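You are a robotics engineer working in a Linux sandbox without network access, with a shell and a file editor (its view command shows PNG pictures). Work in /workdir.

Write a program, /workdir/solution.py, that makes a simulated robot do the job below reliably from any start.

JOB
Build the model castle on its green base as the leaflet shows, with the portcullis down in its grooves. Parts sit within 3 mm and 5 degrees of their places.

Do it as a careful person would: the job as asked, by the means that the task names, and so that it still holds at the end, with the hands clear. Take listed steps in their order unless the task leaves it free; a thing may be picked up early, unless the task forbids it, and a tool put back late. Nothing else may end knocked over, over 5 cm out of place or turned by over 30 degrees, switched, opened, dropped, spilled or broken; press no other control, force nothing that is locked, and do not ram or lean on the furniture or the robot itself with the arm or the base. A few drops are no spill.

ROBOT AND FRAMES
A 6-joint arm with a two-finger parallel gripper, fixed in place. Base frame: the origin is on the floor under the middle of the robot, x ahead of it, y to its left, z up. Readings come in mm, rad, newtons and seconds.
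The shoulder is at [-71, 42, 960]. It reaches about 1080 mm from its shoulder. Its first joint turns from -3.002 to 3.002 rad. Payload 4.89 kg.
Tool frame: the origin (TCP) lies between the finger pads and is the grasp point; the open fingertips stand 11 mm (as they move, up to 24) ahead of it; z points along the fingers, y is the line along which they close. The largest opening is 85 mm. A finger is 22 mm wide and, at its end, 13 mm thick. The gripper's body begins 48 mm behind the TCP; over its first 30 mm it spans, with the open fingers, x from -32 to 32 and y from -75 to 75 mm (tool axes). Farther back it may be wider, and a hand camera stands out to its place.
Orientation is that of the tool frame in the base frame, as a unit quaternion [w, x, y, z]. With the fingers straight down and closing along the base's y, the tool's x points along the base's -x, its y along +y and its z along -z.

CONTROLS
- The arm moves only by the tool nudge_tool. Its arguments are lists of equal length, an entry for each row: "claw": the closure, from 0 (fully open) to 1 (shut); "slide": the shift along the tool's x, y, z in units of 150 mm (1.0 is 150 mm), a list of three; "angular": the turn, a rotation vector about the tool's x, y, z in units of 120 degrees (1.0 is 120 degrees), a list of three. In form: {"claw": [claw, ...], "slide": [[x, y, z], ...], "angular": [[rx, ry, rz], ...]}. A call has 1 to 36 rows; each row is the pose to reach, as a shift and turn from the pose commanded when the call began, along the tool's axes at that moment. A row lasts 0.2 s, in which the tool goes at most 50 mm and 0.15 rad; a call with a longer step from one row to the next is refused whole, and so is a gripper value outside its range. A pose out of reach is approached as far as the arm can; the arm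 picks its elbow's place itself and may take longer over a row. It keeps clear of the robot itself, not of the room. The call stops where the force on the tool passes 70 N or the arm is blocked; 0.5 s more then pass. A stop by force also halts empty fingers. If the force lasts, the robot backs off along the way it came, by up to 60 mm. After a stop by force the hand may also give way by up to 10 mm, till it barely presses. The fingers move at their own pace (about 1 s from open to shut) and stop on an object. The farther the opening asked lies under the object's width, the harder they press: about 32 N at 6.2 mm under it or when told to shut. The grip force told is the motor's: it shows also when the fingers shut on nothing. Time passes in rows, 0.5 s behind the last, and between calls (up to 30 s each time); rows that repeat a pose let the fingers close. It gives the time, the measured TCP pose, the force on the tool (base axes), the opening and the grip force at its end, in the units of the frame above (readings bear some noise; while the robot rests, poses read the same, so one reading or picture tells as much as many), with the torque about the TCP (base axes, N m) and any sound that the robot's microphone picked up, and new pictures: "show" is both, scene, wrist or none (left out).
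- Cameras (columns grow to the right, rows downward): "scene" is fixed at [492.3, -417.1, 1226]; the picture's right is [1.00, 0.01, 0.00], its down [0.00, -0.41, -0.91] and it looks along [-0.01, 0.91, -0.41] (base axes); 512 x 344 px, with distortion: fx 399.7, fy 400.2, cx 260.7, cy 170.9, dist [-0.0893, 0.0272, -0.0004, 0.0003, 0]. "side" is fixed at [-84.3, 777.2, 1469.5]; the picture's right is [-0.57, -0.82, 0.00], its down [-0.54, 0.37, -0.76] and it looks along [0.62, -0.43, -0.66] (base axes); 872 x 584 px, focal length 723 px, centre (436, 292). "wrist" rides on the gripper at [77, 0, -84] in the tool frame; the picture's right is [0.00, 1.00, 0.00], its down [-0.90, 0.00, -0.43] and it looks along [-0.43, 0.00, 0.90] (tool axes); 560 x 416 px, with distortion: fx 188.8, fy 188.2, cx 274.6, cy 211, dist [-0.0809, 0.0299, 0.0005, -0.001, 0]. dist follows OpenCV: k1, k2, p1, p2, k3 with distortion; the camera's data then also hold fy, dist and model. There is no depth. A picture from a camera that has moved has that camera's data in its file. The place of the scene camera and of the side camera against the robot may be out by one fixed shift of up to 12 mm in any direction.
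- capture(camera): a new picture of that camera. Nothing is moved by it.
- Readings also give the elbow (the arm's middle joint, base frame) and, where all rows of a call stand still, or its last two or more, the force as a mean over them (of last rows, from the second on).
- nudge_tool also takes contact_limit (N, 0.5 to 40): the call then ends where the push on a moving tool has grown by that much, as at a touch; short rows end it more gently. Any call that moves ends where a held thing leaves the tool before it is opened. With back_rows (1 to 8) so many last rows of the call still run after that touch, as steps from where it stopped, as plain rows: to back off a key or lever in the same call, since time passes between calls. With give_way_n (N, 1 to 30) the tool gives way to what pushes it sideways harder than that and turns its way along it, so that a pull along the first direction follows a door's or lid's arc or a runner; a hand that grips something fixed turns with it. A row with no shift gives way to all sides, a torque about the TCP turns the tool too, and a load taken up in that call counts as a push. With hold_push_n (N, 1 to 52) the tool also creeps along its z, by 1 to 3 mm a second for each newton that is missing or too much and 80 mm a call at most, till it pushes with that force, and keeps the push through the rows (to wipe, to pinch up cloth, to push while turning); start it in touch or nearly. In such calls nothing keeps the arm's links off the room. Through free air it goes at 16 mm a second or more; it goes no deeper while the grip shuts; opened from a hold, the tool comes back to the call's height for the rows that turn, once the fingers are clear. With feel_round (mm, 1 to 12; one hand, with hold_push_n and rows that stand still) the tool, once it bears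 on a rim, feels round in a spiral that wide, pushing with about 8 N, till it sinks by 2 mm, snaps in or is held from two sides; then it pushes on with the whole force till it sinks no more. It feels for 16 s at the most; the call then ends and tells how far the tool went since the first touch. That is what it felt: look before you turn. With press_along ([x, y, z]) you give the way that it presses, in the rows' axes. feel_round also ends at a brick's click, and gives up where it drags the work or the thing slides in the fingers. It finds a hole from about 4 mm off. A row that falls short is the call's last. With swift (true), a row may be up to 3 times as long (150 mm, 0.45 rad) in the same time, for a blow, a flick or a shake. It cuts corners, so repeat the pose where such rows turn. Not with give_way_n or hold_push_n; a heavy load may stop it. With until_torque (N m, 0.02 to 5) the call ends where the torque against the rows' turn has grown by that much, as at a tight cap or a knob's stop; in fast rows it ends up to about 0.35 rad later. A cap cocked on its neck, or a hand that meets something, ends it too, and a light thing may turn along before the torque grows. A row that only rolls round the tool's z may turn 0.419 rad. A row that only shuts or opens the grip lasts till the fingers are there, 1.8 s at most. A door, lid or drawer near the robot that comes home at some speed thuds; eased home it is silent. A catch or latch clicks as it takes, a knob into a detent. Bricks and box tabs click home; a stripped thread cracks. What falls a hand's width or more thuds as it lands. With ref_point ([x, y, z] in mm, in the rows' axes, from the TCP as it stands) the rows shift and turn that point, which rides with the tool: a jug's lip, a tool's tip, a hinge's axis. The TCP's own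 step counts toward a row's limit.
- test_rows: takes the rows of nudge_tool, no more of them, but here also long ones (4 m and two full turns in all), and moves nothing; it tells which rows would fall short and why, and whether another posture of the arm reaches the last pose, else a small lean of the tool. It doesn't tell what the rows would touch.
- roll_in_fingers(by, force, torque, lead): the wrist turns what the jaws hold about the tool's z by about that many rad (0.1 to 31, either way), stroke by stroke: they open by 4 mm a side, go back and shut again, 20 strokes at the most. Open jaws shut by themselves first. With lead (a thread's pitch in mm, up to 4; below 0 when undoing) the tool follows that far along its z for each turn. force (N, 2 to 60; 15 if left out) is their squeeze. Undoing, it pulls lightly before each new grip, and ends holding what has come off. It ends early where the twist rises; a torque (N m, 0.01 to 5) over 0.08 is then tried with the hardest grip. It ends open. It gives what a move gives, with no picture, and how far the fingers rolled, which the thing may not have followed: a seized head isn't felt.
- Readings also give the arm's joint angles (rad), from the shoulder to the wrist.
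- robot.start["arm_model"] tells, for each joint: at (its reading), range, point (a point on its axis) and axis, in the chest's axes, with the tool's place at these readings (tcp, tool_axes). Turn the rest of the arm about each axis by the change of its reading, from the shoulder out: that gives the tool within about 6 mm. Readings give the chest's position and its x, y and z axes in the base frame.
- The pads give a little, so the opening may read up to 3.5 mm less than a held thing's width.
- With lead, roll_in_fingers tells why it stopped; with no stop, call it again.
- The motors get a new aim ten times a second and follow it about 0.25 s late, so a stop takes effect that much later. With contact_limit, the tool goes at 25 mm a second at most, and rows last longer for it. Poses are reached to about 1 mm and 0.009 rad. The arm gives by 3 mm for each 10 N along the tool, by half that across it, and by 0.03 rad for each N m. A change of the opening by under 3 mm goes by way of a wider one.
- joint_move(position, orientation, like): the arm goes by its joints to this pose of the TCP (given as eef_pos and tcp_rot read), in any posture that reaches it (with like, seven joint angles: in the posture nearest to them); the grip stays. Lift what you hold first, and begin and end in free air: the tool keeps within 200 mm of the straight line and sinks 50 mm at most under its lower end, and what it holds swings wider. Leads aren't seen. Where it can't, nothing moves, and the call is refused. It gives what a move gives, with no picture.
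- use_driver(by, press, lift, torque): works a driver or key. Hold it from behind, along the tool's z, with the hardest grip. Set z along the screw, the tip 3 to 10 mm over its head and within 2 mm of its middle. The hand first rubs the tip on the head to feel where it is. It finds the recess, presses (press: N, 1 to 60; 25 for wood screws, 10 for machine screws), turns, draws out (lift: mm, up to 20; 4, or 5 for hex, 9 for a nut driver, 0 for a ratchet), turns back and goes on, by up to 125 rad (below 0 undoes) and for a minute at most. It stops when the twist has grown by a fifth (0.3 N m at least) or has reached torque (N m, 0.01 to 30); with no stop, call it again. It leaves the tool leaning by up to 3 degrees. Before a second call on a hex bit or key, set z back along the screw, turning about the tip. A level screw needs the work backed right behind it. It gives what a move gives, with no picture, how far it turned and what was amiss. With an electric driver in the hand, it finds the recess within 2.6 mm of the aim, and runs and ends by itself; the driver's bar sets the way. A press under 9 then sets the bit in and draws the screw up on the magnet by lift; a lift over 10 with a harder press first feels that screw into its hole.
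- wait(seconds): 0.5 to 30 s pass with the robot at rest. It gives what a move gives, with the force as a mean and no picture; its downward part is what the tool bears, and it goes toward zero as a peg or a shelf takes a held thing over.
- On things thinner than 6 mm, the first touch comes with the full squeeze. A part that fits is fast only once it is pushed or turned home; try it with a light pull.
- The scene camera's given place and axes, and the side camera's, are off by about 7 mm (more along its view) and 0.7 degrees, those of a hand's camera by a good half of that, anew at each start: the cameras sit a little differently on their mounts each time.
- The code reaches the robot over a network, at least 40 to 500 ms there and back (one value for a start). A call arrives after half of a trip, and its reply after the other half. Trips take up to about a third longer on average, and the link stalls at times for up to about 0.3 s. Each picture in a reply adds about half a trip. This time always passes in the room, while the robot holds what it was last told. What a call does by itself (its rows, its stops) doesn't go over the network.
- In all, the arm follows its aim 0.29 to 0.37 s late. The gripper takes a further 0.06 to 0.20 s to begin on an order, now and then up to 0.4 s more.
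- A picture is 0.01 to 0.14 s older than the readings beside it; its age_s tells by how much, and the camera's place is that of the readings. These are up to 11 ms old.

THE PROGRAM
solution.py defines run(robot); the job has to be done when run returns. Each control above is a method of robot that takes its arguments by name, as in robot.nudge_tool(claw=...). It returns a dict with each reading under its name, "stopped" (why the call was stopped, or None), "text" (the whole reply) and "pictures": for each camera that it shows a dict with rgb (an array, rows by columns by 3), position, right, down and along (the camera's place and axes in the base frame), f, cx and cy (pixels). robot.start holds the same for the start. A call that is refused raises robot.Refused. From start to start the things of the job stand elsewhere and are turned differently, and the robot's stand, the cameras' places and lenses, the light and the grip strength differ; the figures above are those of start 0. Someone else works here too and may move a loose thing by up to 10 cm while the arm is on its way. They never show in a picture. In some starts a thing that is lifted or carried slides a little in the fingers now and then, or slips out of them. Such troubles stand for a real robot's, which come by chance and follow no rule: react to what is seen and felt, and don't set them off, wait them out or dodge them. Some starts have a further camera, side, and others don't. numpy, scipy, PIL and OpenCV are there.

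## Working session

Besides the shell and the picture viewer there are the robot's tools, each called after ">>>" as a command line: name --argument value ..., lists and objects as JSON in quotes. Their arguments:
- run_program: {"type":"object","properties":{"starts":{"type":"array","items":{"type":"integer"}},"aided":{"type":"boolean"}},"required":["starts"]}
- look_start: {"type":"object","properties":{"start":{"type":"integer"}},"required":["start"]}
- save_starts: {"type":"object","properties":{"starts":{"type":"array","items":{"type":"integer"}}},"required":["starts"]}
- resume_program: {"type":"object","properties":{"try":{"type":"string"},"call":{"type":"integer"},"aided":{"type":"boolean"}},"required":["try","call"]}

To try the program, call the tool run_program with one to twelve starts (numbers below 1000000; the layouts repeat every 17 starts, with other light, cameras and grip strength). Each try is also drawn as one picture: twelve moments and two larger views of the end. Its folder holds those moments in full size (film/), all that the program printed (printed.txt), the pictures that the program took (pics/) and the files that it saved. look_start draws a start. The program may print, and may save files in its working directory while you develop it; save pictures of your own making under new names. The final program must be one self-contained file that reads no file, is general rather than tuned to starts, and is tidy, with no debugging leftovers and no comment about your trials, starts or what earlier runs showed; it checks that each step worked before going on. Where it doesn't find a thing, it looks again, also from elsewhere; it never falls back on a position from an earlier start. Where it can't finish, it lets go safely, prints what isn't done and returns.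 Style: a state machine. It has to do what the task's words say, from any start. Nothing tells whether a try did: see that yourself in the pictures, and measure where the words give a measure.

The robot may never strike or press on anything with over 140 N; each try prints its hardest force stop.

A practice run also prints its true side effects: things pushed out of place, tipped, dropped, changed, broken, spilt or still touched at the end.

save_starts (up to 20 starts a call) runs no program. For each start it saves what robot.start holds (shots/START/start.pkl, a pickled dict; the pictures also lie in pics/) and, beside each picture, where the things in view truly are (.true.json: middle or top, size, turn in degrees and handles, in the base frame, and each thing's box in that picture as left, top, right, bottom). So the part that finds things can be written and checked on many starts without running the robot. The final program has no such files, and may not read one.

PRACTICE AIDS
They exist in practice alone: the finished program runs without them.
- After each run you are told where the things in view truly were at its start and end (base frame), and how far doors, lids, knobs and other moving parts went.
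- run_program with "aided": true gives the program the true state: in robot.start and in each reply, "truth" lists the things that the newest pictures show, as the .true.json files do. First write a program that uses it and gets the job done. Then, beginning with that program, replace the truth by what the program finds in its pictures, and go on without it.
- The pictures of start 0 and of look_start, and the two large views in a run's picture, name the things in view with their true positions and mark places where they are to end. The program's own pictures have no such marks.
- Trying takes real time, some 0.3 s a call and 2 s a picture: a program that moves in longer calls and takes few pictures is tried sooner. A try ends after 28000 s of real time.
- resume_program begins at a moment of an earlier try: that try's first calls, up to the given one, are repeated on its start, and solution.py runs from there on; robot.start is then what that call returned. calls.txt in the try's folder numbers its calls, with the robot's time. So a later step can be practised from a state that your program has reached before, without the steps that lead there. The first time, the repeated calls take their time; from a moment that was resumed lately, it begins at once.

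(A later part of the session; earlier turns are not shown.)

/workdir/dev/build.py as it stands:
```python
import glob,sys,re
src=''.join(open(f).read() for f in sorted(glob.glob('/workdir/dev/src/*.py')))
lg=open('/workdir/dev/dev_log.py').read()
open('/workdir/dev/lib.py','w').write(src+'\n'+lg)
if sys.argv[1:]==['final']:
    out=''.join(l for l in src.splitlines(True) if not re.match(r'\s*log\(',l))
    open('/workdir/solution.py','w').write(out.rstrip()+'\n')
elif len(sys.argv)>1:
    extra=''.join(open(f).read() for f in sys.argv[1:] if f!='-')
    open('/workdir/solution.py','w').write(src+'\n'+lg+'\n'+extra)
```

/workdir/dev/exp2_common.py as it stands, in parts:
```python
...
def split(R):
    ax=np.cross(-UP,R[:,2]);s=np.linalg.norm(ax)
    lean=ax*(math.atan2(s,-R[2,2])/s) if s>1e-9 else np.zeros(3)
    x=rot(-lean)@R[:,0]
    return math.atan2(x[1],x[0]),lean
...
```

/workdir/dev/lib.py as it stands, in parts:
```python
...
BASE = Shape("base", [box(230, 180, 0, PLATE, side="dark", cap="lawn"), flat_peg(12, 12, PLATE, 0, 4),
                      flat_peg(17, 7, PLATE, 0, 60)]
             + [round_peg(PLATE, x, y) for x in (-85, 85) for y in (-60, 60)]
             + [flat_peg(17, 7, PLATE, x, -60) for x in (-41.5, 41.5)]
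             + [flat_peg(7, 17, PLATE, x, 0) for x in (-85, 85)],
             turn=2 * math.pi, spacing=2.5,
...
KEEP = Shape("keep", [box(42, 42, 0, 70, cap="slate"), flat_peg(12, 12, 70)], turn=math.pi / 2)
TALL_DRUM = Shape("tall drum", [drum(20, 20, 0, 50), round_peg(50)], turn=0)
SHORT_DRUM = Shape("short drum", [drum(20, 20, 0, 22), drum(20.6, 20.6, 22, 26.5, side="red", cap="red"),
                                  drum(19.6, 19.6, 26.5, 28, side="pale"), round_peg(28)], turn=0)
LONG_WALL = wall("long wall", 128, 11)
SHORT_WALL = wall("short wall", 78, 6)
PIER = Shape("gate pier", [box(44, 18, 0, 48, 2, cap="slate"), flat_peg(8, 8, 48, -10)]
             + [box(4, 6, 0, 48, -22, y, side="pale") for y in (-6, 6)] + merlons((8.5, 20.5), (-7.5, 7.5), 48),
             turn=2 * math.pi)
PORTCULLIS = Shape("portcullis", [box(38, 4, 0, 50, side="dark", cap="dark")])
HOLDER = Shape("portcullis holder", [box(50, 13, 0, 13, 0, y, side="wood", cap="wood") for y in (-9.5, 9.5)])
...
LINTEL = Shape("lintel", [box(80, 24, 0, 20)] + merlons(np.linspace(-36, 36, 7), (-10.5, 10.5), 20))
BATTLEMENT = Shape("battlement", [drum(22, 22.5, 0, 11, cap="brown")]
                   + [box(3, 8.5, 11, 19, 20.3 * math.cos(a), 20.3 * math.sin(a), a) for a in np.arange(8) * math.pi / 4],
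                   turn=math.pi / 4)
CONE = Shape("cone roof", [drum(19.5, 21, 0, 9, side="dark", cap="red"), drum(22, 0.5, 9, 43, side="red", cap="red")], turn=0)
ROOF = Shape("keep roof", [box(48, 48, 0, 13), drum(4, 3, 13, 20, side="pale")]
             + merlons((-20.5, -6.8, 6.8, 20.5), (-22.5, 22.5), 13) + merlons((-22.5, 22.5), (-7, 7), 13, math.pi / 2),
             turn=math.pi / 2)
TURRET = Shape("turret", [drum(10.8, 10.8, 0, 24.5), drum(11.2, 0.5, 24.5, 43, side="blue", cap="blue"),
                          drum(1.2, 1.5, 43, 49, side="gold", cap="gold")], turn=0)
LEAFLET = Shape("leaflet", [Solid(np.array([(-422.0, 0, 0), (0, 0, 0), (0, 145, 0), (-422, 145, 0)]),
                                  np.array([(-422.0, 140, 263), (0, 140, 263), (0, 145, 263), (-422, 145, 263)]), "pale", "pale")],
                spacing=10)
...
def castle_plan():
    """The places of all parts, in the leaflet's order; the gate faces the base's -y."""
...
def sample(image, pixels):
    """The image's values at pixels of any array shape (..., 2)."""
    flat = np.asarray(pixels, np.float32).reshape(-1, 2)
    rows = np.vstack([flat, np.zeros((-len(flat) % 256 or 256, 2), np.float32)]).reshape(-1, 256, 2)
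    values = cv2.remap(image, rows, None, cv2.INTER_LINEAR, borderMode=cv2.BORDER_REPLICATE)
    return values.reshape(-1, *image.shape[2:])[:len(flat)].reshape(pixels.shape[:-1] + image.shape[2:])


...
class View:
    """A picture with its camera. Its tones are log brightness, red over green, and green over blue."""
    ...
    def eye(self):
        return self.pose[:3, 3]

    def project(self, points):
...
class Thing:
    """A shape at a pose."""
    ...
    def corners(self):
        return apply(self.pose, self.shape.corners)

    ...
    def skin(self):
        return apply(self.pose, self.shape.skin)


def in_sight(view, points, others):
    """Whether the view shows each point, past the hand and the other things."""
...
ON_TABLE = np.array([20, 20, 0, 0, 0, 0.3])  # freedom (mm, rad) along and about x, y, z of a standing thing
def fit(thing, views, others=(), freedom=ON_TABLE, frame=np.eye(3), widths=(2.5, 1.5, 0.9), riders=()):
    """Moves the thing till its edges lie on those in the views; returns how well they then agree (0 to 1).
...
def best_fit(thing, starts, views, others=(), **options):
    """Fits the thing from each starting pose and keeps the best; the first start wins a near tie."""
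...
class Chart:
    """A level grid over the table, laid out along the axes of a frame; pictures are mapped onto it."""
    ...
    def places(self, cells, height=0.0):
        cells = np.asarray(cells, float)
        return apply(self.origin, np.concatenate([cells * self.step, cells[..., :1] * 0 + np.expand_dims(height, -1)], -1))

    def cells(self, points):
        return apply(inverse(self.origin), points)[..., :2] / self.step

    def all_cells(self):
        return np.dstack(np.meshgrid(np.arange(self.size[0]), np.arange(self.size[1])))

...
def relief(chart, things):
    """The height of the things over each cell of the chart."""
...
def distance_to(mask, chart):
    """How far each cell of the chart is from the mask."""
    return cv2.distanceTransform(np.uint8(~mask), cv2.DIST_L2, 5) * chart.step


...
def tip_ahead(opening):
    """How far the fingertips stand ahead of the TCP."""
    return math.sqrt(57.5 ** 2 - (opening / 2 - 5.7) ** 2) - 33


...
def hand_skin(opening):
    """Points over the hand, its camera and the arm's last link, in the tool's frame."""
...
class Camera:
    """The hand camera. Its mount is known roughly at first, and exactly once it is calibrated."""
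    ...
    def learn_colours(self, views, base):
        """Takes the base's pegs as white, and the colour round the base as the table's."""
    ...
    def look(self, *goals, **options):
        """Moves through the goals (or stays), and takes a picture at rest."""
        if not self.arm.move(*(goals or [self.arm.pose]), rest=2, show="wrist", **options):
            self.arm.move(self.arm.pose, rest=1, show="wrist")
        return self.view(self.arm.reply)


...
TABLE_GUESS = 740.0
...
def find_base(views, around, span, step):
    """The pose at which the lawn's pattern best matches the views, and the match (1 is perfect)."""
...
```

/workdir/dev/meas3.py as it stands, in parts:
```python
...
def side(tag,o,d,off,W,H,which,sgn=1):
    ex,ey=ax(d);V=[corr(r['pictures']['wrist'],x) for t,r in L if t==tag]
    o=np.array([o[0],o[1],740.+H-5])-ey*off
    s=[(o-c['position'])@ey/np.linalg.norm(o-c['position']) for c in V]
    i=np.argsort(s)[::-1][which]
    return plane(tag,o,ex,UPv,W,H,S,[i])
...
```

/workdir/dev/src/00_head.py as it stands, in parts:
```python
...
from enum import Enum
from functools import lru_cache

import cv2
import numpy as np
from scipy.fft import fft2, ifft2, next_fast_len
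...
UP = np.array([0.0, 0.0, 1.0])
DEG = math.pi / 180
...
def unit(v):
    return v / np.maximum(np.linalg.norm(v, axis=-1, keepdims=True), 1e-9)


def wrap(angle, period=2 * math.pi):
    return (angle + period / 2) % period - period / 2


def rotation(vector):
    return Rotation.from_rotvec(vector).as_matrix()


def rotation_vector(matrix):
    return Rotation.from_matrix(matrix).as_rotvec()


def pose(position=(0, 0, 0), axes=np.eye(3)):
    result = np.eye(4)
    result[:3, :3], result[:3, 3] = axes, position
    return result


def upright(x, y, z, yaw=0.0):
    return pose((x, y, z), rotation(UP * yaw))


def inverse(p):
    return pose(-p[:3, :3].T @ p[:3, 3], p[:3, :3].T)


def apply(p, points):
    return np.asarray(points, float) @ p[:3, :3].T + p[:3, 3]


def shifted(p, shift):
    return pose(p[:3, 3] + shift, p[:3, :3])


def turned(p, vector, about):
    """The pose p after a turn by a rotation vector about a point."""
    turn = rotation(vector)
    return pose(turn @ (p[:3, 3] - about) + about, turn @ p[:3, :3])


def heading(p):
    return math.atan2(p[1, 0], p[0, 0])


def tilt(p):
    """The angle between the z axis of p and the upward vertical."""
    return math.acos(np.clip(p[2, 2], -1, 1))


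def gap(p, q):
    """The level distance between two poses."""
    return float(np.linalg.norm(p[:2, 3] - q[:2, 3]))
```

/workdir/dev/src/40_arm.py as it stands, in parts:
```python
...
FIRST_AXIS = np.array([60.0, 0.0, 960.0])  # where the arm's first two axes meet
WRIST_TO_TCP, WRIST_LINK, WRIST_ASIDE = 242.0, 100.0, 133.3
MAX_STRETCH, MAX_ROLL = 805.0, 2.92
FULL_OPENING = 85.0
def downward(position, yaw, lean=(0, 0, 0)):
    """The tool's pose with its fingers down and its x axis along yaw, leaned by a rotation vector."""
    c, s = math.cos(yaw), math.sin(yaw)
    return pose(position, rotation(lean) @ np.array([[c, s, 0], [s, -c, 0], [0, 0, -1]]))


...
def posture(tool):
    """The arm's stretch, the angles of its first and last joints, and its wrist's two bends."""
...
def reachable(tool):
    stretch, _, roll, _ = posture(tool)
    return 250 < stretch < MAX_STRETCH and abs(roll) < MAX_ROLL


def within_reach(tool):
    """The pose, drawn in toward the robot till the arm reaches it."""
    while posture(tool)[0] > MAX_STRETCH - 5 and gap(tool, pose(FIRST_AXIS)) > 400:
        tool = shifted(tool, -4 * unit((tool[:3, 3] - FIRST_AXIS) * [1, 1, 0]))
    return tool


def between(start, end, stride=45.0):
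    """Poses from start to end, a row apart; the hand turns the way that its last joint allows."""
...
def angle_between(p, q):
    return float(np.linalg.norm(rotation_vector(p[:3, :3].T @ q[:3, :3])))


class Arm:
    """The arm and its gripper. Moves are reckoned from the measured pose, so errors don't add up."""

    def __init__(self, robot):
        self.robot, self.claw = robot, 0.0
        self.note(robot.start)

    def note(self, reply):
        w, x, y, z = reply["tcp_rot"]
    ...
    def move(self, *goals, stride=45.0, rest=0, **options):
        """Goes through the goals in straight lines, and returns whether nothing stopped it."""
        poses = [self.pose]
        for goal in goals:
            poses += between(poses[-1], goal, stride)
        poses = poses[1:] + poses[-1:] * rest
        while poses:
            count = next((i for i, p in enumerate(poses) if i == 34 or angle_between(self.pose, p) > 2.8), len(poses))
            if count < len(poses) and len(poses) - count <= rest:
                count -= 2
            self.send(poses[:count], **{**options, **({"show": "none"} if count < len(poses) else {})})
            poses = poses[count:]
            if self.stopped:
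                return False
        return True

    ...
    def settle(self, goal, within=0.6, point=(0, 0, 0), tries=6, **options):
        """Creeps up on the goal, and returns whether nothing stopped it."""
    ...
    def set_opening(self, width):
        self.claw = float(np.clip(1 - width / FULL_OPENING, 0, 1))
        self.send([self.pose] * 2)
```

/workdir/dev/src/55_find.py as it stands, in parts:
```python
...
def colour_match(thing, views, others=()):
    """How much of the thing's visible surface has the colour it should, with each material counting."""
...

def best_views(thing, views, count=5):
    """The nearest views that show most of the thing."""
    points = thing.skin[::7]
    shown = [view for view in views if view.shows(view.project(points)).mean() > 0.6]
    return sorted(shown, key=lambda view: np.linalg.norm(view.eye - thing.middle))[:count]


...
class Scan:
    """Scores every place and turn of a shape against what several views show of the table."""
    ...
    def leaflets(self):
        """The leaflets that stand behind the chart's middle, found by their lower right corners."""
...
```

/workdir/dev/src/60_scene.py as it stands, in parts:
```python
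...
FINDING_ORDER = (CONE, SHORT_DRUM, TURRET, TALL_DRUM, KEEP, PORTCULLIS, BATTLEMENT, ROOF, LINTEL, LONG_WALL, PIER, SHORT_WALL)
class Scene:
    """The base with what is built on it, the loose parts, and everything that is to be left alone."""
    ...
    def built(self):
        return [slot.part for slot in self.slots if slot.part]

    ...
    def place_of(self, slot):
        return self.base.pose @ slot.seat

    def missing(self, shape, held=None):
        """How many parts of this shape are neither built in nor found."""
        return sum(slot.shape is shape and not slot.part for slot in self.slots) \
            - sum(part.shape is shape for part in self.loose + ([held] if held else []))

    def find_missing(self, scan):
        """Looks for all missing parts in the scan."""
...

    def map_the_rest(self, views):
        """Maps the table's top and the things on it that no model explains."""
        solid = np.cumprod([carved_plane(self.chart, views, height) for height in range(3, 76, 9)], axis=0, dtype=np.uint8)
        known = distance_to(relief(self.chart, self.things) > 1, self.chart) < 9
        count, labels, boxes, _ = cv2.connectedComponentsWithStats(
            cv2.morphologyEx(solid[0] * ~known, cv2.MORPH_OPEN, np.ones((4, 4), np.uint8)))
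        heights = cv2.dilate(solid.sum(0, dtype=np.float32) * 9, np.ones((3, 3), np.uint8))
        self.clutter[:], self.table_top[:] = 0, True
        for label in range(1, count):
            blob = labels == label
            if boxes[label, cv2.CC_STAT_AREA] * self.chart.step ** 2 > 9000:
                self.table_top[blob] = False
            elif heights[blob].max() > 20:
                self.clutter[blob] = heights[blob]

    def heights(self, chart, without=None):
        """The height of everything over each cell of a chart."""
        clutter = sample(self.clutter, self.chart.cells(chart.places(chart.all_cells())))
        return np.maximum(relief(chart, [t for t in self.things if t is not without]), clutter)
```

View /workdir/v/a.png

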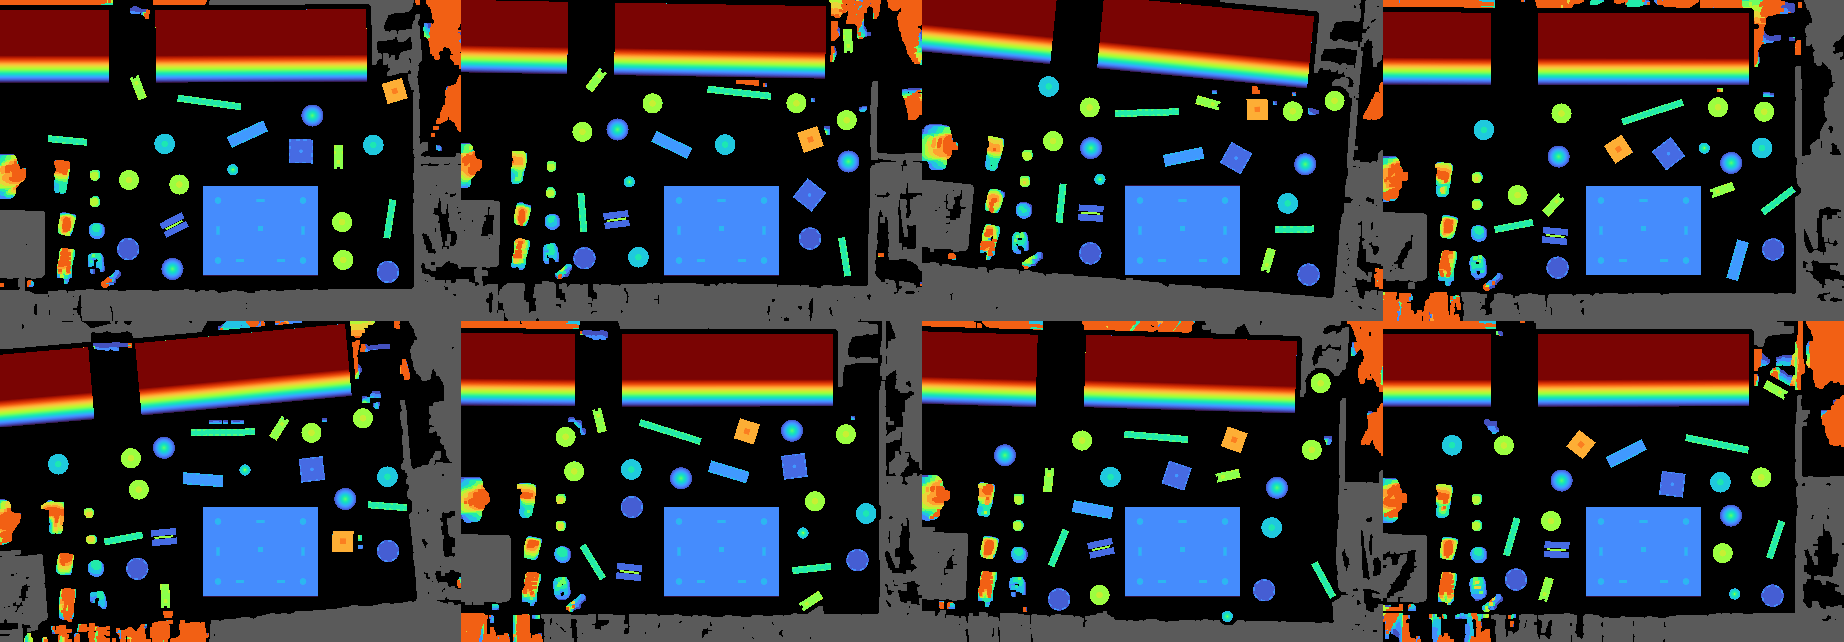

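```bash
cd /workdir/dev; python3 - <<'E'
def sub(f,a,b):
    s=open(f).read(); assert a in s,(f,a); open(f,'w').write(s.replace(a,b,1))
s=open('src/60_scene.py').read()
s=s[:s.index('    def heights')]+'''    def heights(self, chart, without=None):
        """The height of the known things, and of the clutter, over each cell of a chart."""
        return (relief(chart, [thing for thing in self.things if thing is not without]),
                sample(self.clutter, self.chart.cells(chart.places(chart.all_cells()))))

    def chart_around(self, place, span, step):
        x, y, _ = apply(inverse(self.chart.origin), place)
        return Chart(self.chart.origin, (x - span, y - span), (x + span, y + span), step)

    def others(self, *things):
        return [thing for thing in self.things if thing not in things]

    def refit_castle(self, views, others=(), **options):
        """Fits the base, with all that is built on it, to the views; returns the agreement."""
        return fit(self.base, views, [*self.loose, *others], riders=self.built, **options)

    def move_castle(self, to):
        motion = to @ inverse(self.base.pose)
        for thing in [self.base, *self.built]:
            thing.pose = motion @ thing.pose

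    def error(self, slot):
        """How far (mm, rad) a slot's part is from its place."""
        off = inverse(self.base.pose @ slot.seat) @ slot.part.pose
        twist = wrap(heading(off), slot.shape.turn) if slot.shape.turn else 0
        return float(np.linalg.norm(apply(off, slot.shape.middle) - slot.shape.middle)), math.hypot(tilt(off), twist)


'''
s=s.replace('''        return self.base.pose @ slot.seat

''','''        """Where a slot's part is to go, given the play of the parts that bear it."""
        play = [apply(under.part.pose, UP * under.shape.height) - apply(self.base.pose @ under.seat, UP * under.shape.height)
                for under in slot.on]
        return shifted(self.base.pose @ slot.seat, np.mean(play or [0], axis=0) * [1, 1, 0])

''')
open('src/60_scene.py','w').write(s)
E
cat > src/65_plan.py <<'E'
# ---------------------------------------------------------------- choosing grips and ways

@dataclass
class Pinch:
    """Where an upright shape is held: its width and height there, and how far the fingertips reach past that."""
    width: float
    height: float
    depth: float
    offsets: tuple = (0,)
    yaws: tuple = (0,)


PINCHES = {KEEP: Pinch(42, 54, 14), TALL_DRUM: Pinch(40, 36, 14), SHORT_DRUM: Pinch(41, 23, 14),
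           LONG_WALL: Pinch(14, 26, 10, (0, -20, 20, -40, 40)), SHORT_WALL: Pinch(14, 26, 10, (0, -15, 15)),
           PIER: Pinch(18, 36, 12, (0, -5), (0, math.pi)), PORTCULLIS: Pinch(4, 41, 11), LINTEL: Pinch(24, 12, 8, (0, -15, 15)),
           BATTLEMENT: Pinch(45, 9, 6.3), CONE: Pinch(44, 9, 6.3), ROOF: Pinch(48, 9, 6.3), TURRET: Pinch(22, 18, 10)}
LEANS = np.array([0, -8, 8, -16, 16, -24, 24, -32, 32]) * DEG


@dataclass
class Grip:
    """The tool's pose in a part's frame, and the part's width between the fingers."""
    tool: np.ndarray
    width: float
    cost: float = 0.0


def grips(shape):
    """The ways to hold an upright shape. A leaning hand holds it nearer the pads' low edge, to clear the table."""
    pinch = PINCHES[shape]
    for yaw, offset, lean in product(pinch.yaws, pinch.offsets, LEANS):
        for aside in (0, 5):
            depth = min(pinch.depth, (pinch.height - 2.5 - (11 - aside) * abs(math.sin(lean))) / math.cos(lean))
            if depth > 3.8:
                contact = downward((offset, 0, pinch.height), yaw) @ pose(axes=rotation([0, lean, 0]))
                yield Grip(contact @ pose((math.copysign(aside, lean), 0, depth - tip_ahead(pinch.width))), pinch.width,
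                           4 * abs(lean) + abs(offset) / 30 + aside / 5)
                break


def symmetries(shape):
    period = shape.turn or 15 * DEG
    return [upright(0, 0, 0, period * k) for k in range(round(2 * math.pi / period))]


class Room:
    """How much level room there is round points near a place: to the known things, and to the clutter."""
    LEVELS = np.r_[0:140:4, 140:281:20]

    def __init__(self, scene, place, without=None):
        self.chart, self.table = scene.chart_around(place, 270, 1.5), scene.table
        self.fields = np.array([[np.minimum(distance_to(heights > level, self.chart), 100) for level in self.LEVELS]
                                for heights in scene.heights(self.chart, without)], np.float16)

    def around(self, points):
        x, y = np.clip(np.round(self.chart.cells(points)), 0, self.chart.size[0] - 1).astype(int).T
        level = np.searchsorted(self.LEVELS, points[:, 2] - self.table - 1.5) - 1
        return np.where(level < 0, 0, self.fields[:, np.maximum(level, 0), y, x]).min(1).astype(float)

    def stance(self, tool, width, via=(0, 0, 0)):
        """How good the tool's pose is for closing or opening the fingers on a part of this width."""
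        stretch, _, roll, joints = posture(tool)
        if not (reachable(tool) and reachable(shifted(tool, UP * 70)) and -tool[2, 2] > math.cos(MAX_LEAN)) \
                or self.around(joints - UP * JOINT_RADIUS)[0] < JOINT_RADIUS:
            return NO_STANCE
        best = NO_STANCE
        strain = 0.3 * (roll / 2) ** 2 + 2 * (abs(roll) > 2.7) + max(0, stretch - 785) / 12
        for margin in (11, 7.5, 4.5, 2.5):
            opening = min(FULL_OPENING, round(width + 2 * margin))
            known, clutter = self.around(apply(tool, hand_skin(opening)))
            if np.any(via):
                known = min(known, self.around(apply(shifted(tool, via), hand_skin(round(width))))[0])
            cost = strain + 22 / min(margin, known + 0.01) + 10 / max(min(clutter, 15), 2)
            if known > 1.4 and cost < best.cost:
                best = Stance(tool, opening, cost)
            if min(known, clutter) > margin:
                break
        return best

    def best_stance(self, place, shape, grip, via=(0, 0, 0)):
        """The best stance for this grip on a shape at a place, among the turns that leave the shape as it is."""
        return min((self.stance(place @ turn @ grip.tool, grip.width, via) for turn in symmetries(shape)), key=cost_of)


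@dataclass
class Stance:
    """A pose of the tool at a part, with the opening at which it comes and goes."""
    tool: np.ndarray
    opening: float
    cost: float


NO_STANCE = Stance(np.eye(4), 0, math.inf)
cost_of = attrgetter("cost")


@dataclass
class Errand:
    """A part to fetch, and how."""
    part: Thing
    pick: Stance
    width: float
    cost: float


def plan_errand(scene, parts, slot):
    """The best way to take one of the parts so that it can also be put into the slot."""
    place = scene.place_of(slot)
    room, via = Room(scene, place[:3, 3]), scene.base.pose[:3, :3] @ slot.via
    options = [(grip, room.best_stance(place, slot.shape, grip, via).cost) for grip in grips(slot.shape)]
    errands = []
    for part in parts:
        room = Room(scene, part.middle, without=part)
        for grip, place_cost in options:
            pick = room.best_stance(part.pose, part.shape, grip) if place_cost < math.inf else NO_STANCE
            errands.append(Errand(part, pick, grip.width, grip.cost + pick.cost + place_cost))
    return min(errands, key=cost_of)


def plan_way(scene, start, goal, body, floor):
    """Poses over everything from above start to above goal, for the points of body (in the tool's frame).

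    The body stays at least floor over the table. The way bends round the leaflets where that keeps it lower.
    """
    heights = cv2.dilate(np.maximum(*scene.heights(scene.chart)), cv2.getStructuringElement(cv2.MORPH_ELLIPSE, (15, 15)))
    heights = np.maximum(heights + 16, floor) + scene.table
    ways = []
    for end, back in product((start, goal), (0, 90, 180)):
        bend = shifted(end, -back * scene.chart.origin[:3, 1])
        poses = [start, *between(start, bend, 14), *between(bend, goal, 14)] if back else [start, *between(start, goal, 14)]
        needs = np.array([p[2, 3] + max(0, (sample(heights, scene.chart.cells(points)) - points[:, 2]).max())
                          for p in poses for points in [apply(p, body)]])
        needs = np.minimum(np.maximum.accumulate(needs), np.maximum.accumulate(needs[::-1])[::-1])
        along = np.r_[0, np.cumsum([gap(p, q) + 60 * angle_between(p, q) for p, q in zip(poses, poses[1:])])]
        levels = (needs - 0.6 * np.abs(along[:, None] - along)).max(1)
        poses = [shifted(p, UP * (level - p[2, 3])) for p, level in zip(poses, levels)]
        drawn_in = max(gap(p, within_reach(p)) for p in poses)
        ways.append((levels.max() + 0.25 * along[-1] + 8 * drawn_in + 1000 * (not all(reachable(within_reach(p)) for p in poses)), poses))
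    return [within_reach(p) for p in min(ways, key=lambda way: way[0])[1]]


E
python3 - <<'E'
def sub(f,a,b):
    s=open(f).read(); assert a in s,(f,a); open(f,'w').write(s.replace(a,b,1))
sub('src/00_head.py','from functools import lru_cache\n','from functools import lru_cache\nfrom itertools import product\nfrom operator import attrgetter\n')
sub('src/40_arm.py','MAX_STRETCH, MAX_ROLL = 805.0, 2.92','MAX_STRETCH, MAX_ROLL, MAX_LEAN, JOINT_RADIUS = 805.0, 2.92, 40 * DEG, 62.0')
sub('src/40_arm.py','''        poses = [self.pose]
        for goal in goals:
            poses += between(poses[-1], goal, stride)
        poses = poses[1:] + poses[-1:] * rest
''','''        fine, poses = [self.pose], [self.pose]
        for goal in goals:
            fine += between(fine[-1], goal, stride)
        for here, ahead in zip(fine[1:], fine[2:] + [None]):
            if ahead is None or len(between(poses[-1], ahead, stride)) > 1 or corner(poses[-1], here, ahead) > 2:
                poses.append(here)
        poses = poses[1:] + poses[-1:] * rest
''')
sub('src/40_arm.py','''class Arm:''','''def corner(before, here, after):
    """How far a pose lies off the line between its neighbours."""
    return float(np.linalg.norm(np.cross(here[:3, 3] - before[:3, 3], unit(after[:3, 3] - before[:3, 3]))))


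class Arm:''')
E
cat > src/70_job.py <<'E'
# ---------------------------------------------------------------- the job

class State(Enum):
    LOCATE = "find the base"
    CALIBRATE = "calibrate the hand camera on the base"
    SURVEY = "find the parts"
    PLAN = "choose the next part"
    SEARCH = "find a missing part"
    APPROACH = "go to the part"
    GRASP = "pick the part up"
    CARRY = "carry the part to its place"
    SEAT = "seat the part"
    RELEASE = "let go of the part"
    INSPECT = "check the castle"
    GIVE_UP = "give up"
    DONE = "done"


TOUCH = 4.5  # the growth of force that ends a guarded move
MAX_VISITS = 9  # of one state for one part
# Views of the base for calibration: where in its frame, and the hand's yaw, pitch and roll in degrees.
CALIBRATION_VIEWS = [((0, -20, 110), 60, 20, 0), ((-20, -20, 125), 30, 0, 0), ((-20, 20, 110), -30, 0, 0),
                     ((0, 0, 110), -90, 0, 22), ((0, 30, 125), -90, 0, 0), ((0, 0, 110), -90, 0, -22),
                     ((20, 20, 110), -150, 0, 0), ((20, -20, 125), 150, 0, 0)]
SURVEY_VIEWS = [((x, 0, 170), 180) for x in range(390, -400, -85)] + [((x, 190, 170), 0) for x in range(-500, 280, 85)]
IN_HAND = np.array([1.2, 0.6, 1.2, 0.012, 0.03, 0.015])  # freedom of a held part, in the tool's axes
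SLID_IN_HAND = np.array([8, 1, 8, 0.02, 0.25, 0.05])
ON_PEG = np.array([1.5, 1.5, 0.7, 0.012, 0.012, 0.04])


def facing_out(place, height, turn=0.0):
    """The tool's pose over a place, with its camera looking away from the robot but for turn."""
    return within_reach(downward(place + UP * height, math.atan2(*(FIRST_AXIS - place)[1::-1]) + turn))


class Builder:
    """The state machine: each state is a method that does its step, checks it, and returns the next state."""

    def __init__(self, robot):
        self.robot, self.arm = robot, Arm(robot)
        self.camera = Camera(self.arm)
        self.visits, self.trouble = Counter(), None
        self.base = self.scene = self.slot = self.errand = self.place = None
        self.held = None  # the pose, in the tool's frame, of the part that it holds
        self.last_seen = None  # where a part went missing

    def run(self):
        state = State.LOCATE
        while state is not State.DONE:
            log(f"[{self.robot.n}] {self.arm.reply['time']:.0f}s", state.name, self.slot and self.slot.shape.name, state=self)
            self.visits[state, self.slot] += 1
            if self.visits[state, self.slot] > MAX_VISITS and state is not State.PLAN:
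                state = self.fail(f"I could not {state.value}")
            try:
                state = getattr(self, state.name.lower())()
            except self.robot.Refused as refusal:
                state = State.DONE if state is State.GIVE_UP else self.fail(f"a move was refused: {refusal}")

    def fail(self, trouble):
        self.trouble = trouble
        return State.GIVE_UP

    def attempt(self, state):
        """How often this state has been entered for the present part before."""
        return self.visits[state, self.slot] - 1

    # -------- getting about

    @property
    def load(self):
        """The held part, as it is now."""
        return Thing(self.errand.part.shape, self.arm.pose @ self.held)

    def travel(self, goal, floor=88.0):
        """Goes up, over everything, and to the goal or above it; returns a picture from there."""
        body = hand_skin(round(self.arm.opening))[::2]
        if self.held is not None:
            body = np.vstack([body, apply(self.held, self.load.shape.skin[::3])])
        way = plan_way(self.scene, self.arm.pose, goal, body, floor)
        if way[0][2, 3] > self.arm.pose[2, 3] + 4:
            self.arm.move(shifted(self.arm.pose, UP * min(70, way[0][2, 3] - self.arm.pose[2, 3])), way[0], stride=25)
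        return self.camera.look(*way[1:], stride=32)

    def rise(self, height):
        return self.arm.move(within_reach(shifted(self.arm.pose, UP * height)), stride=20)

    # -------- finding out where things are

    def locate(self):
        """Finds the base in the fixed cameras' pictures and then from above, else by sweeping the hand camera."""
        fixed = [View(self.robot.capture(camera=name)["pictures"][name]) for name in self.robot.start["pictures"] if name != "wrist"]
        guess, _ = find_base(fixed, (450, 150, TABLE_GUESS), 600, 5)
        sweep = [FIRST_AXIS * [1, 1, 0] + [520 * math.cos(a), 520 * math.sin(a), TABLE_GUESS] for a in np.arange(60, -61, -24) * DEG]
        for place, height in [(guess[:3, 3], 260)] + [(place, 330) for place in sweep]:
            self.arm.move(shifted(self.arm.pose, UP * max(0, TABLE_GUESS + height - self.arm.pose[2, 3])))
            found, match = find_base([self.camera.look(facing_out(place, height))], place, 150, 2.5)
            log("  base", found[:3, 3].round(), round(heading(found) / DEG), round(match, 2))
            if match > 0.72:
                self.base = Thing(BASE, found)
                return State.CALIBRATE
        return State.LOCATE

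    def calibrate(self):
        base, views = self.base, []
        self.camera.mount = self.camera.nominal
        for place, yaw, pitch, roll in CALIBRATION_VIEWS:
            tool = downward(apply(base.pose, place), heading(base.pose) + yaw * DEG) @ pose(axes=rotation(np.array([roll, pitch, 0]) * DEG))
            if reachable(tool):
                views.append(self.camera.look(tool))
        likeness = calibrate(self.camera, views, base)
        agreement = best_fit(base, [base.pose, base.pose @ upright(0, 0, 0, math.pi)], views, widths=(3, 2.5, 1.5, 0.9))
        log("  calibrated", round(likeness, 2), round(agreement, 2), base.pose[:3, 3].round(1), round(heading(base.pose) / DEG, 1))
        if likeness < 0.82 or agreement < 0.7:
            return State.LOCATE
        self.camera.learn_colours(views, base)
        self.scene = Scene(base)
        return State.SURVEY

    def survey(self):
        scene = self.scene
        tools = [within_reach(downward(apply(scene.base.pose, place), heading(scene.base.pose) + yaw * DEG)) for place, yaw in SURVEY_VIEWS]
        views = [self.camera.look(tool) for tool in tools if reachable(tool)]
        scan = Scan(scene.chart, views)
        scene.fixed += scan.leaflets()
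        scene.find_missing(scan)
        scene.map_the_rest(views)
        log("  survey", len(scene.fixed), len(scene.loose), truth=self)
        return State.PLAN

    def search(self):
        """Looks for missing parts: round the place where one went missing, then over the whole table."""
        scene, attempt = self.scene, self.attempt(State.SEARCH)
        self.arm.set_opening(FULL_OPENING)
        if self.last_seen is not None:
            middle, self.last_seen = np.r_[self.last_seen[:2], scene.table], None
            chart = scene.chart_around(middle, 220, 2.0)
            tools = [facing_out(middle + 55 * np.array([math.cos(a), math.sin(a), 0]), 160, turn * DEG)
                     for a, turn in zip(np.arange(5) * 72 * DEG, (-100, -50, 0, 50, 100))]
        else:
            chart, frame = scene.chart, scene.chart.origin @ upright(520, 180, 0)
            tools = [within_reach(downward(apply(frame, np.add(place, (-40 * (attempt % 2), 35 * (attempt % 3 - 1), 0))),
                                           heading(frame) + yaw * DEG)) for place, yaw in SURVEY_VIEWS]
        views = [self.travel(tool) for tool in tools if reachable(tool)]
        scene.forget_moved(views)
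        scene.find_missing(Scan(chart, views))
        log("  search", [(s.name, scene.missing(s)) for s in FINDING_ORDER if scene.missing(s)], truth=self)
        return State.PLAN

    # -------- building

    def plan(self):
        scene = self.scene
        self.slot = next((slot for slot in scene.slots if not slot.part), None)
        if not self.slot:
            return State.INSPECT
        parts = [part for part in scene.loose if part.shape is self.slot.shape]
        if not parts or self.last_seen is not None:
            return State.SEARCH
        self.errand = plan_errand(scene, parts, self.slot)
        log("  errand", apply(inverse(scene.base.pose), self.errand.part.pose[:3, 3]).round(), "cost", round(self.errand.cost, 1), "open", self.errand.pick.opening, "lean", round(180 - tilt(self.errand.pick.tool) / DEG))
        if self.errand.cost == math.inf:
            return self.fail(f"there is no way to take hold of the {self.slot.shape.name}")
        return State.APPROACH

    def lose(self, part):
        """Notes that a part is not where it was thought to be."""
        self.scene.loose = [other for other in self.scene.loose if other is not part]
        self.last_seen, self.held = part.middle, None
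        return State.SEARCH

    def follow(self, view):
        """Refits the part that is being fetched, and keeps the grip on it; returns how far it was off."""
        part, pick = self.errand.part, self.errand.pick
        before = part.pose
        agreement = fit(part, [view], self.scene.others(part), freedom=ON_TABLE / 4)
        log("  follow", round(agreement, 2), round(gap(before, part.pose), 1), round(angle_between(before, part.pose) / DEG, 1), "col", round(colour_match(part, [view], self.scene.others(part)), 2), "bare", round(bare_share(part, [view], self.scene.others(part)), 2))
        pick.tool = part.pose @ inverse(before) @ pick.tool
        return gap(before, part.pose) if agreement > 0.5 and bare_share(part, [view], self.scene.others(part)) < 0.25 else math.inf

    def approach(self):
        self.arm.claw = claw_for(self.errand.pick.opening)
        self.arm.opening = max(self.arm.opening, self.errand.pick.opening)
        view = self.travel(self.errand.pick.tool)
        moved = self.scene.forget_moved([view])
        if moved:
            return self.lose(moved[0])
        return State.GRASP if self.follow(view) < 5 else self.lose(self.errand.part)

    def grasp(self):
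        arm, part, pick = self.arm, self.errand.part, self.errand.pick
        lowest = apply(pick.tool, hand_skin(pick.opening))[:, 2].min()
        above = shifted(pick.tool, UP * (part.corners[:, 2].max() + 5 - lowest))
        arm.settle(shifted(pick.tool, UP * min(70, arm.pose[2, 3] - pick.tool[2, 3])), within=2.5)
        clear = arm.settle(above, 1.5, contact_limit=TOUCH) and arm.move(shifted(pick.tool, UP * 1.5), contact_limit=TOUCH)
        if not clear or self.follow(self.camera.look()) > 5 or not arm.settle(pick.tool, 0.7, contact_limit=TOUCH):
            log("  no grasp", arm.stopped, arm.miss(pick.tool).round(1))
            self.rise(70)
            return self.lose(part)
        arm.set_opening(0)
        log("  closed", arm.opening, self.errand.width, arm.miss(pick.tool).round(1), arm.force)
        if abs(arm.opening + 1 - self.errand.width) > 3.5:
            arm.set_opening(pick.opening)
            self.rise(70)
            return self.lose(part)
        self.held = inverse(shifted(pick.tool, -pick.tool[:3, 0] * (pick.tool[:3, 0] @ arm.miss(pick.tool)) - UP * arm.miss(pick.tool)[2])) @ part.pose
        self.scene.loose.remove(part)
        arm.move(shifted(arm.pose, UP * 16), stride=8)
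        return State.CARRY

    def look_in_hand(self, view):
        """Refits the held part, which may have slid in the fingers; returns whether it is still there."""
        if abs(self.arm.opening + 1 - self.errand.width) > 3.5 or self.arm.opening < 1.5:
            return False
        part, frame = Thing(self.load.shape, view.tool @ self.held), view.tool[:3, :3]
        slid, tcp = Thing(part.shape, part.pose), view.tool[:3, 3]
        starts = [shifted(turned(part.pose, frame[:, 1] * turn, tcp), UP * -drop) for drop in (0, 4, 8) for turn in (0, -0.14, 0.14)]
        agreement = fit(part, [view], freedom=IN_HAND, frame=frame)
        slid_agreement = best_fit(slid, starts, [view], freedom=SLID_IN_HAND, frame=frame)
        log("  in hand", *[f"{a:.2f} {(inverse(view.tool) @ t.pose - self.held)[:3, 3].round(1)} {(rotation_vector((inverse(view.tool) @ t.pose @ inverse(self.held))[:3, :3]) / DEG).round(1)}" for a, t in ((agreement, part), (slid_agreement, slid))])
        self.held = inverse(view.tool) @ (slid if slid_agreement > agreement + 0.04 else part).pose
        return True

    def look_at_castle(self, views):
        """Refits the castle, and the parts that are to bear the next; returns whether it is about where it was."""
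        scene, load = self.scene, [self.load] if self.held is not None else []
        before = scene.base.pose
        agreement = scene.refit_castle(views, load, freedom=ON_TABLE / 5)
        log("  castle", round(agreement, 2), (scene.base.pose - before)[:2, 3].round(1), round(wrap(heading(scene.base.pose) - heading(before)) / DEG, 1))
        if agreement < 0.5:
            scene.move_castle(find_base(views, before[:3, 3], 130, 2)[0])
            scene.refit_castle(views, load, widths=(3, 2.5, 1.5, 0.9))
        return gap(before, scene.base.pose) < 4

    def choose_place(self):
        scene, slot = self.scene, self.slot
        place = scene.place_of(slot)
        grip = Grip(inverse(self.held), self.errand.width)
        self.place = Room(scene, place[:3, 3]).best_stance(place, slot.shape, grip, scene.base.pose[:3, :3] @ slot.via)
        self.turn = inverse(place) @ self.place.tool @ self.held
        return self.place.cost < math.inf

    def tool_at(self, height, aside=0.0):
        """The tool's pose that has the held part this high over its seat, and aside by this share of the slot's via."""
        shift = UP * height + self.scene.base.pose[:3, :3] @ self.slot.via * aside
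        return shifted(self.scene.place_of(self.slot), shift) @ self.turn @ inverse(self.held)

    def carry(self):
        if not self.choose_place():
            return self.fail(f"there is no room to set the {self.slot.shape.name} down")
        view = self.travel(self.tool_at(self.slot.depth + 30, 1), floor=40)
        if not self.look_in_hand(view):
            log("  dropped", self.arm.reply["text"][:60], self.arm.stopped)
            return self.lose(self.load)
        return State.SEAT if self.look_at_castle([view]) else State.CARRY

    def creep(self, goal):
        """Eases the held part to the goal in short guarded steps, giving way to pushes from the side."""
        arm, foot = self.arm, self.held[:3, 3]
        for _ in range(12):
            miss = arm.miss(goal, foot)
            if np.linalg.norm(miss) < 1:
                return True
            if not arm.move(shifted(arm.pose, miss * min(1, 14 / np.linalg.norm(miss))), contact_limit=TOUCH):
                log("  creep stop", (-arm.miss(goal, foot) @ self.scene.base.pose[:3, :3]).round(1), arm.force)
                return False
        return True

    def seat(self):
        arm, slot, attempt = self.arm, self.slot, self.attempt(State.SEAT)
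        foot, over = self.held[:3, 3], slot.depth + 3
        height = (self.load.pose - self.scene.place_of(slot))[2, 3]
        arm.settle(self.tool_at(height, 1), 1.5, foot)
        arm.move(self.tool_at(over + 2, 1), contact_limit=TOUCH)
        arm.settle(self.tool_at(over, 0.5), 1.2, foot, contact_limit=TOUCH)
        view = self.camera.look()
        if not self.look_in_hand(view):
            return self.lose(self.load)
        self.look_at_castle([view])
        for trial in range(7):
            angle = (trial + attempt / 2) * 60 * DEG
            aim = (trial > 0) * (1.6 + 1.2 * (attempt % 2)) * np.array([math.cos(angle), math.sin(angle), 0])
            arm.settle(shifted(self.tool_at(slot.depth + 1.8), aim), 0.45, self.held[:3, 3], contact_limit=TOUCH)
            log("  over", (-arm.miss(self.tool_at(0), self.held[:3, 3]) @ self.scene.base.pose[:3, :3]).round(1), arm.stopped and "STOP")
            if self.press():
                return State.RELEASE
        self.rise(25)
        return State.CARRY

    def press(self):
        """Lowers the part till it is home, easing it where it binds; returns whether it got there."""
        arm, foot, binds = self.arm, self.held[:3, 3], 0
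        while binds < 5:
            miss = arm.miss(self.tool_at(-3), foot)
            aside = 0.12 * arm.force * [1, 1, 0] if binds else 0.5 * miss * [1, 1, 0] * (miss[2] > 3 - self.slot.depth)
            free = arm.move(shifted(arm.pose, aside + UP * max(miss[2], -12)), stride=4, contact_limit=TOUCH + binds)
            height = -arm.miss(self.tool_at(0), foot)[2]
            log("  press", (-arm.miss(self.tool_at(0), foot) @ self.scene.base.pose[:3, :3]).round(1), (arm.force @ self.scene.base.pose[:3, :3]).round(1), "free" if free else "stop")
            if height < 1.5:
                return True
            if not free and height > self.slot.depth - 1.2:
                return False
            binds += not free
        arm.move(shifted(arm.pose, UP * (self.slot.depth + 2 - height)), stride=5)
        return False

    def release(self):
        arm, scene, slot, part = self.arm, self.scene, self.slot, self.load
        arm.set_opening(self.place.opening)
        self.held, slot.part = None, part
        arm.move(shifted(arm.pose, UP * (part.corners[:, 2].max() + 6 - arm.pose[2, 3] + tip_ahead(arm.opening))), stride=14)
        view = self.camera.look(shifted(arm.pose, UP * 25), stride=25)
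        part.pose = scene.place_of(slot) @ self.turn
        self.look_at_castle([view])
        agreement = best_fit(part, [part.pose, shifted(part.pose, UP * 6)], [view], scene.others(part), freedom=ON_PEG)
        distance, angle = scene.error(slot)
        log("  placed", round(agreement, 2), (part.pose - scene.base.pose @ slot.seat)[:3, 3] @ scene.base.pose[:3, :3] // 0.1 / 10, round(angle / DEG, 1), truth=self)
        if agreement < 0.45 or distance > 2.8 or angle > 4.5 * DEG:
            return self.fail(f"the {slot.shape.name} does not sit right")
        return State.PLAN

    def inspect(self):
        scene = self.scene
        self.arm.set_opening(FULL_OPENING)
        views = [self.travel(facing_out(scene.base.pose[:3, 3], 185, turn * DEG)) for turn in (-135, -45, 45, 135)]
        self.look_at_castle(views)
        for slot in scene.slots:
            agreement = fit(slot.part, views, scene.others(slot.part), freedom=ON_PEG)
            distance, angle = scene.error(slot)
            log("  final", slot.shape.name, round(agreement, 2), round(distance, 1), round(angle / DEG, 1))
        self.arm.move(facing_out(scene.base.pose[:3, 3], 300))
        print("The castle is built.")
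        return State.DONE

    def give_up(self):
        """Lowers a held part till it rests, lets go, backs off, and tells what is not done."""
        if self.held is not None:
            self.arm.move(shifted(self.arm.pose, UP * (self.scene.table - 2 - self.load.corners[:, 2].min())), contact_limit=TOUCH)
            self.arm.set_opening(self.arm.opening + 12)
        self.rise(max(0, TABLE_GUESS + 280 - self.arm.pose[2, 3]))
        slots = self.scene.slots if self.scene else castle_plan()
        print(f"Stopped, since {self.trouble}. Not built in:", ", ".join(slot.shape.name for slot in slots if not slot.part))
        return State.DONE


def run(robot):
    Builder(robot).run()
E
python3 - <<'E'
def sub(f,a,b):
    s=open(f).read(); assert a in s,(f,a); open(f,'w').write(s.replace(a,b,1))
sub('src/40_arm.py','''        self.claw = float(np.clip(1 - width / FULL_OPENING, 0, 1))
''','''        self.claw = claw_for(width)
''')
sub('src/40_arm.py','''class Arm:''','''def claw_for(opening):
    return float(np.clip(1 - opening / FULL_OPENING, 0, 1))


class Arm:''')
sub('src/55_find.py','''def best_views''','''def bare_share(thing, views, others=()):
    """How much of the thing's visible surface looks like bare table."""
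    points, normals = thing.skin, thing.shape.skin_normal @ thing.pose[:3, :3].T
    bare = [sample(view.free, view.project(points))[((unit(view.eye - points) * normals).sum(1) > 0.3)
                                                    & in_sight(view, points + 0.5 * normals, others)] for view in views]
    return float(sum(part.sum() for part in bare) / (sum(map(len, bare)) + 15))


def best_views''')
sub('src/60_scene.py','''    def map_the_rest''','''    def forget_moved(self, views):
        """Drops the loose parts in whose places the views show bare table, and returns them."""
        near = [part for part in self.loose if min(np.linalg.norm(view.eye - part.middle) for view in views) < 330]
        shares = {part: bare_share(part, best_views(part, views), self.others(part)) for part in near}
        log("  bare", [(p.shape.name, round(s, 2)) for p, s in shares.items() if s > 0.1], quiet=True)
        moved = [part for part in near if shares[part] > 0.4]
        self.loose = [part for part in self.loose if part not in moved]
        return moved

    def map_the_rest''')
E
cat > dev_log.py <<'E'
import pickle, traceback, time as _time
np.set_printoptions(suppress=True, linewidth=200)
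_OUT=[]
def truth_errors(job):
    tr=job.robot.truth; out=[]; sc=job.scene
    if not tr: return ''
    for t in tr:
        c=np.array(t['centre']); things=[p for p in sc.things if p.shape.name.split()[-1] in t['name'] and p.shape not in (ROOF,)]
        if not things: continue
        p=min(things,key=lambda p:np.linalg.norm(p.middle-c)); d=(c-p.middle)@sc.base.pose[:3,:3]
        if np.linalg.norm(d)>2.2 or t.get('tilt',0)>3: out.append(f"{t['name']} {d.round()} tilt {t.get('tilt')}")
    return 'TRUTH '+'; '.join(out) if out else ''
def log(*a, quiet=False, state=None, truth=None):
    if not _OUT: _OUT.extend([open('out.txt','w'),open('all.txt','w')])
    if truth is not None: a=a+(truth_errors(truth),)
    for f in _OUT[quiet:]: print(*a, file=f, flush=True)
class Spy:
    def __init__(s, robot):
        s.r=robot; s.start=robot.start; s.Refused=robot.Refused; s.n=0; s.truth=robot.start.get('truth'); s.calls=[('start',{},s.strip(robot.start))]
    def strip(s,r):
        r=dict(r); r['pictures']={k:{a:b for a,b in v.items() if a!='rgb'} for k,v in (r.get('pictures') or {}).items()}; return r
    def __getattr__(s, name):
        def call(**kw):
            r=getattr(s.r,name)(**kw); s.n+=1; s.calls.append((name,kw,s.strip(r)))
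            if r.get('truth'): s.truth=r['truth']
            return r
        return call
def run(robot):
    spy=Spy(robot); t0=_time.process_time()
    try: Builder(spy).run()
    except Exception: log(traceback.format_exc())
    finally:
        log('cpu',round(_time.process_time()-t0),'calls',spy.n); pickle.dump(spy.calls,open('calls.pkl','wb'))
E
python3 build.py -; cat > t15.py <<'E'
from dbg import *
import sys,lib
lib._OUT.extend([open('/tmp/allx.txt','w'),open('/tmp/allx.txt','w')])
for s in sys.argv[1:]:
    L,cam,b,V,C=load(int(s));print('==',s)
    import os
    f=f'/tmp/S{s}.pkl'
    S=Scene(b)
    if not os.path.exists(f):
        sc=Scan(S.chart,V);S.fixed+=sc.leaflets();S.find_missing(sc);pickle.dump([[(t.shape.name,t.pose) for t in l] for l in (S.fixed,S.loose)],open(f,'wb'))
    N={x.name:x for x in (*FINDING_ORDER,LEAFLET,HOLDER)}
    S.fixed,S.loose=[[Thing(N[n],p) for n,p in l] for l in pickle.load(open(f,'rb'))]
    S.map_the_rest(V);cur=V[-1].tool
    for sl in S.slots:
        t0=time.time();e=plan_errand(S,[p for p in S.loose if p.shape is sl.shape],sl);t1=time.time()
        if e.cost<1e9:
            w=plan_way(S,cur,e.pick.tool,hand_skin(e.pick.opening)[::2],88);S.loose.remove(e.part)
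            held=inverse(e.pick.tool)@e.part.pose;pl=S.place_of(sl)
            st=Room(S,pl[:3,3]).best_stance(pl,sl.shape,Grip(inverse(held),e.width),S.base.pose[:3,:3]@sl.via)
            w2=plan_way(S,e.pick.tool,shifted(st.tool,UP*37),np.vstack([hand_skin(round(e.width))[::2],apply(held,sl.shape.skin[::3])]),40);cur=shifted(st.tool,UP*60)
            print(f'{sl.shape.name:11s} cost {e.cost:.1f} pick {e.pick.cost:.1f} m{(e.pick.opening-e.width)/2:.0f} place {st.cost:.1f} m{(st.opening-e.width)/2:.0f} lean {180-tilt(e.pick.tool)/DEG:.0f} way {max(p[2,3] for p in w)-740:.0f} {max(p[2,3] for p in w2)-740:.0f} t {t1-t0:.1f} {time.time()-t1:.1f}')
        else: print(sl.shape.name,'NO',apply(inverse(b.pose),e.part.middle).round());S.loose.remove(e.part)
        sl.part=Thing(sl.shape,S.place_of(sl))
E
(python3 t15.py 19 > /tmp/o1.txt 2>&1 &  python3 t15.py 31 > /tmp/o2.txt 2>&1; wait); cat /tmp/o1.txt /tmp/o2.txt
```

```text
== 19
Traceback (most recent call last):
  File "/workdir/dev/t15.py", line 15, in <module>
    t0=time.time();e=plan_errand(S,[p for p in S.loose if p.shape is sl.shape],sl);t1=time.time()
                     ~~~~~~~~~~~^^^^^^^^^^^^^^^^^^^^^^^^^^^^^^^^^^^^^^^^^^^^^^^^^^
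  File "/workdir/dev/lib.py", line 1197, in plan_errand
    place = scene.place_of(slot)
  File "/workdir/dev/lib.py", line 1019, in place_of
    return shifted(self.base.pose @ slot.seat, np.mean(play or [0], axis=0) * [1, 1, 0])
                                               ~~~~~~~~~~~~~~~~~~~~~~~~~~~~~^~~~~~~~~~~
TypeError: can't multiply sequence by non-int of type 'numpy.float64'
== 31
Traceback (most recent call last):
  File "/workdir/dev/t15.py", line 15, in <module>
    t0=time.time();e=plan_errand(S,[p for p in S.loose if p.shape is sl.shape],sl);t1=time.time()
                     ~~~~~~~~~~~^^^^^^^^^^^^^^^^^^^^^^^^^^^^^^^^^^^^^^^^^^^^^^^^^^
  File "/workdir/dev/lib.py", line 1197, in plan_errand
    place = scene.place_of(slot)
  File "/workdir/dev/lib.py", line 1019, in place_of
    return shifted(self.base.pose @ slot.seat, np.mean(play or [0], axis=0) * [1, 1, 0])
                                               ~~~~~~~~~~~~~~~~~~~~~~~~~~~~~^~~~~~~~~~~
TypeError: can't multiply sequence by non-int of type 'numpy.float64'
```

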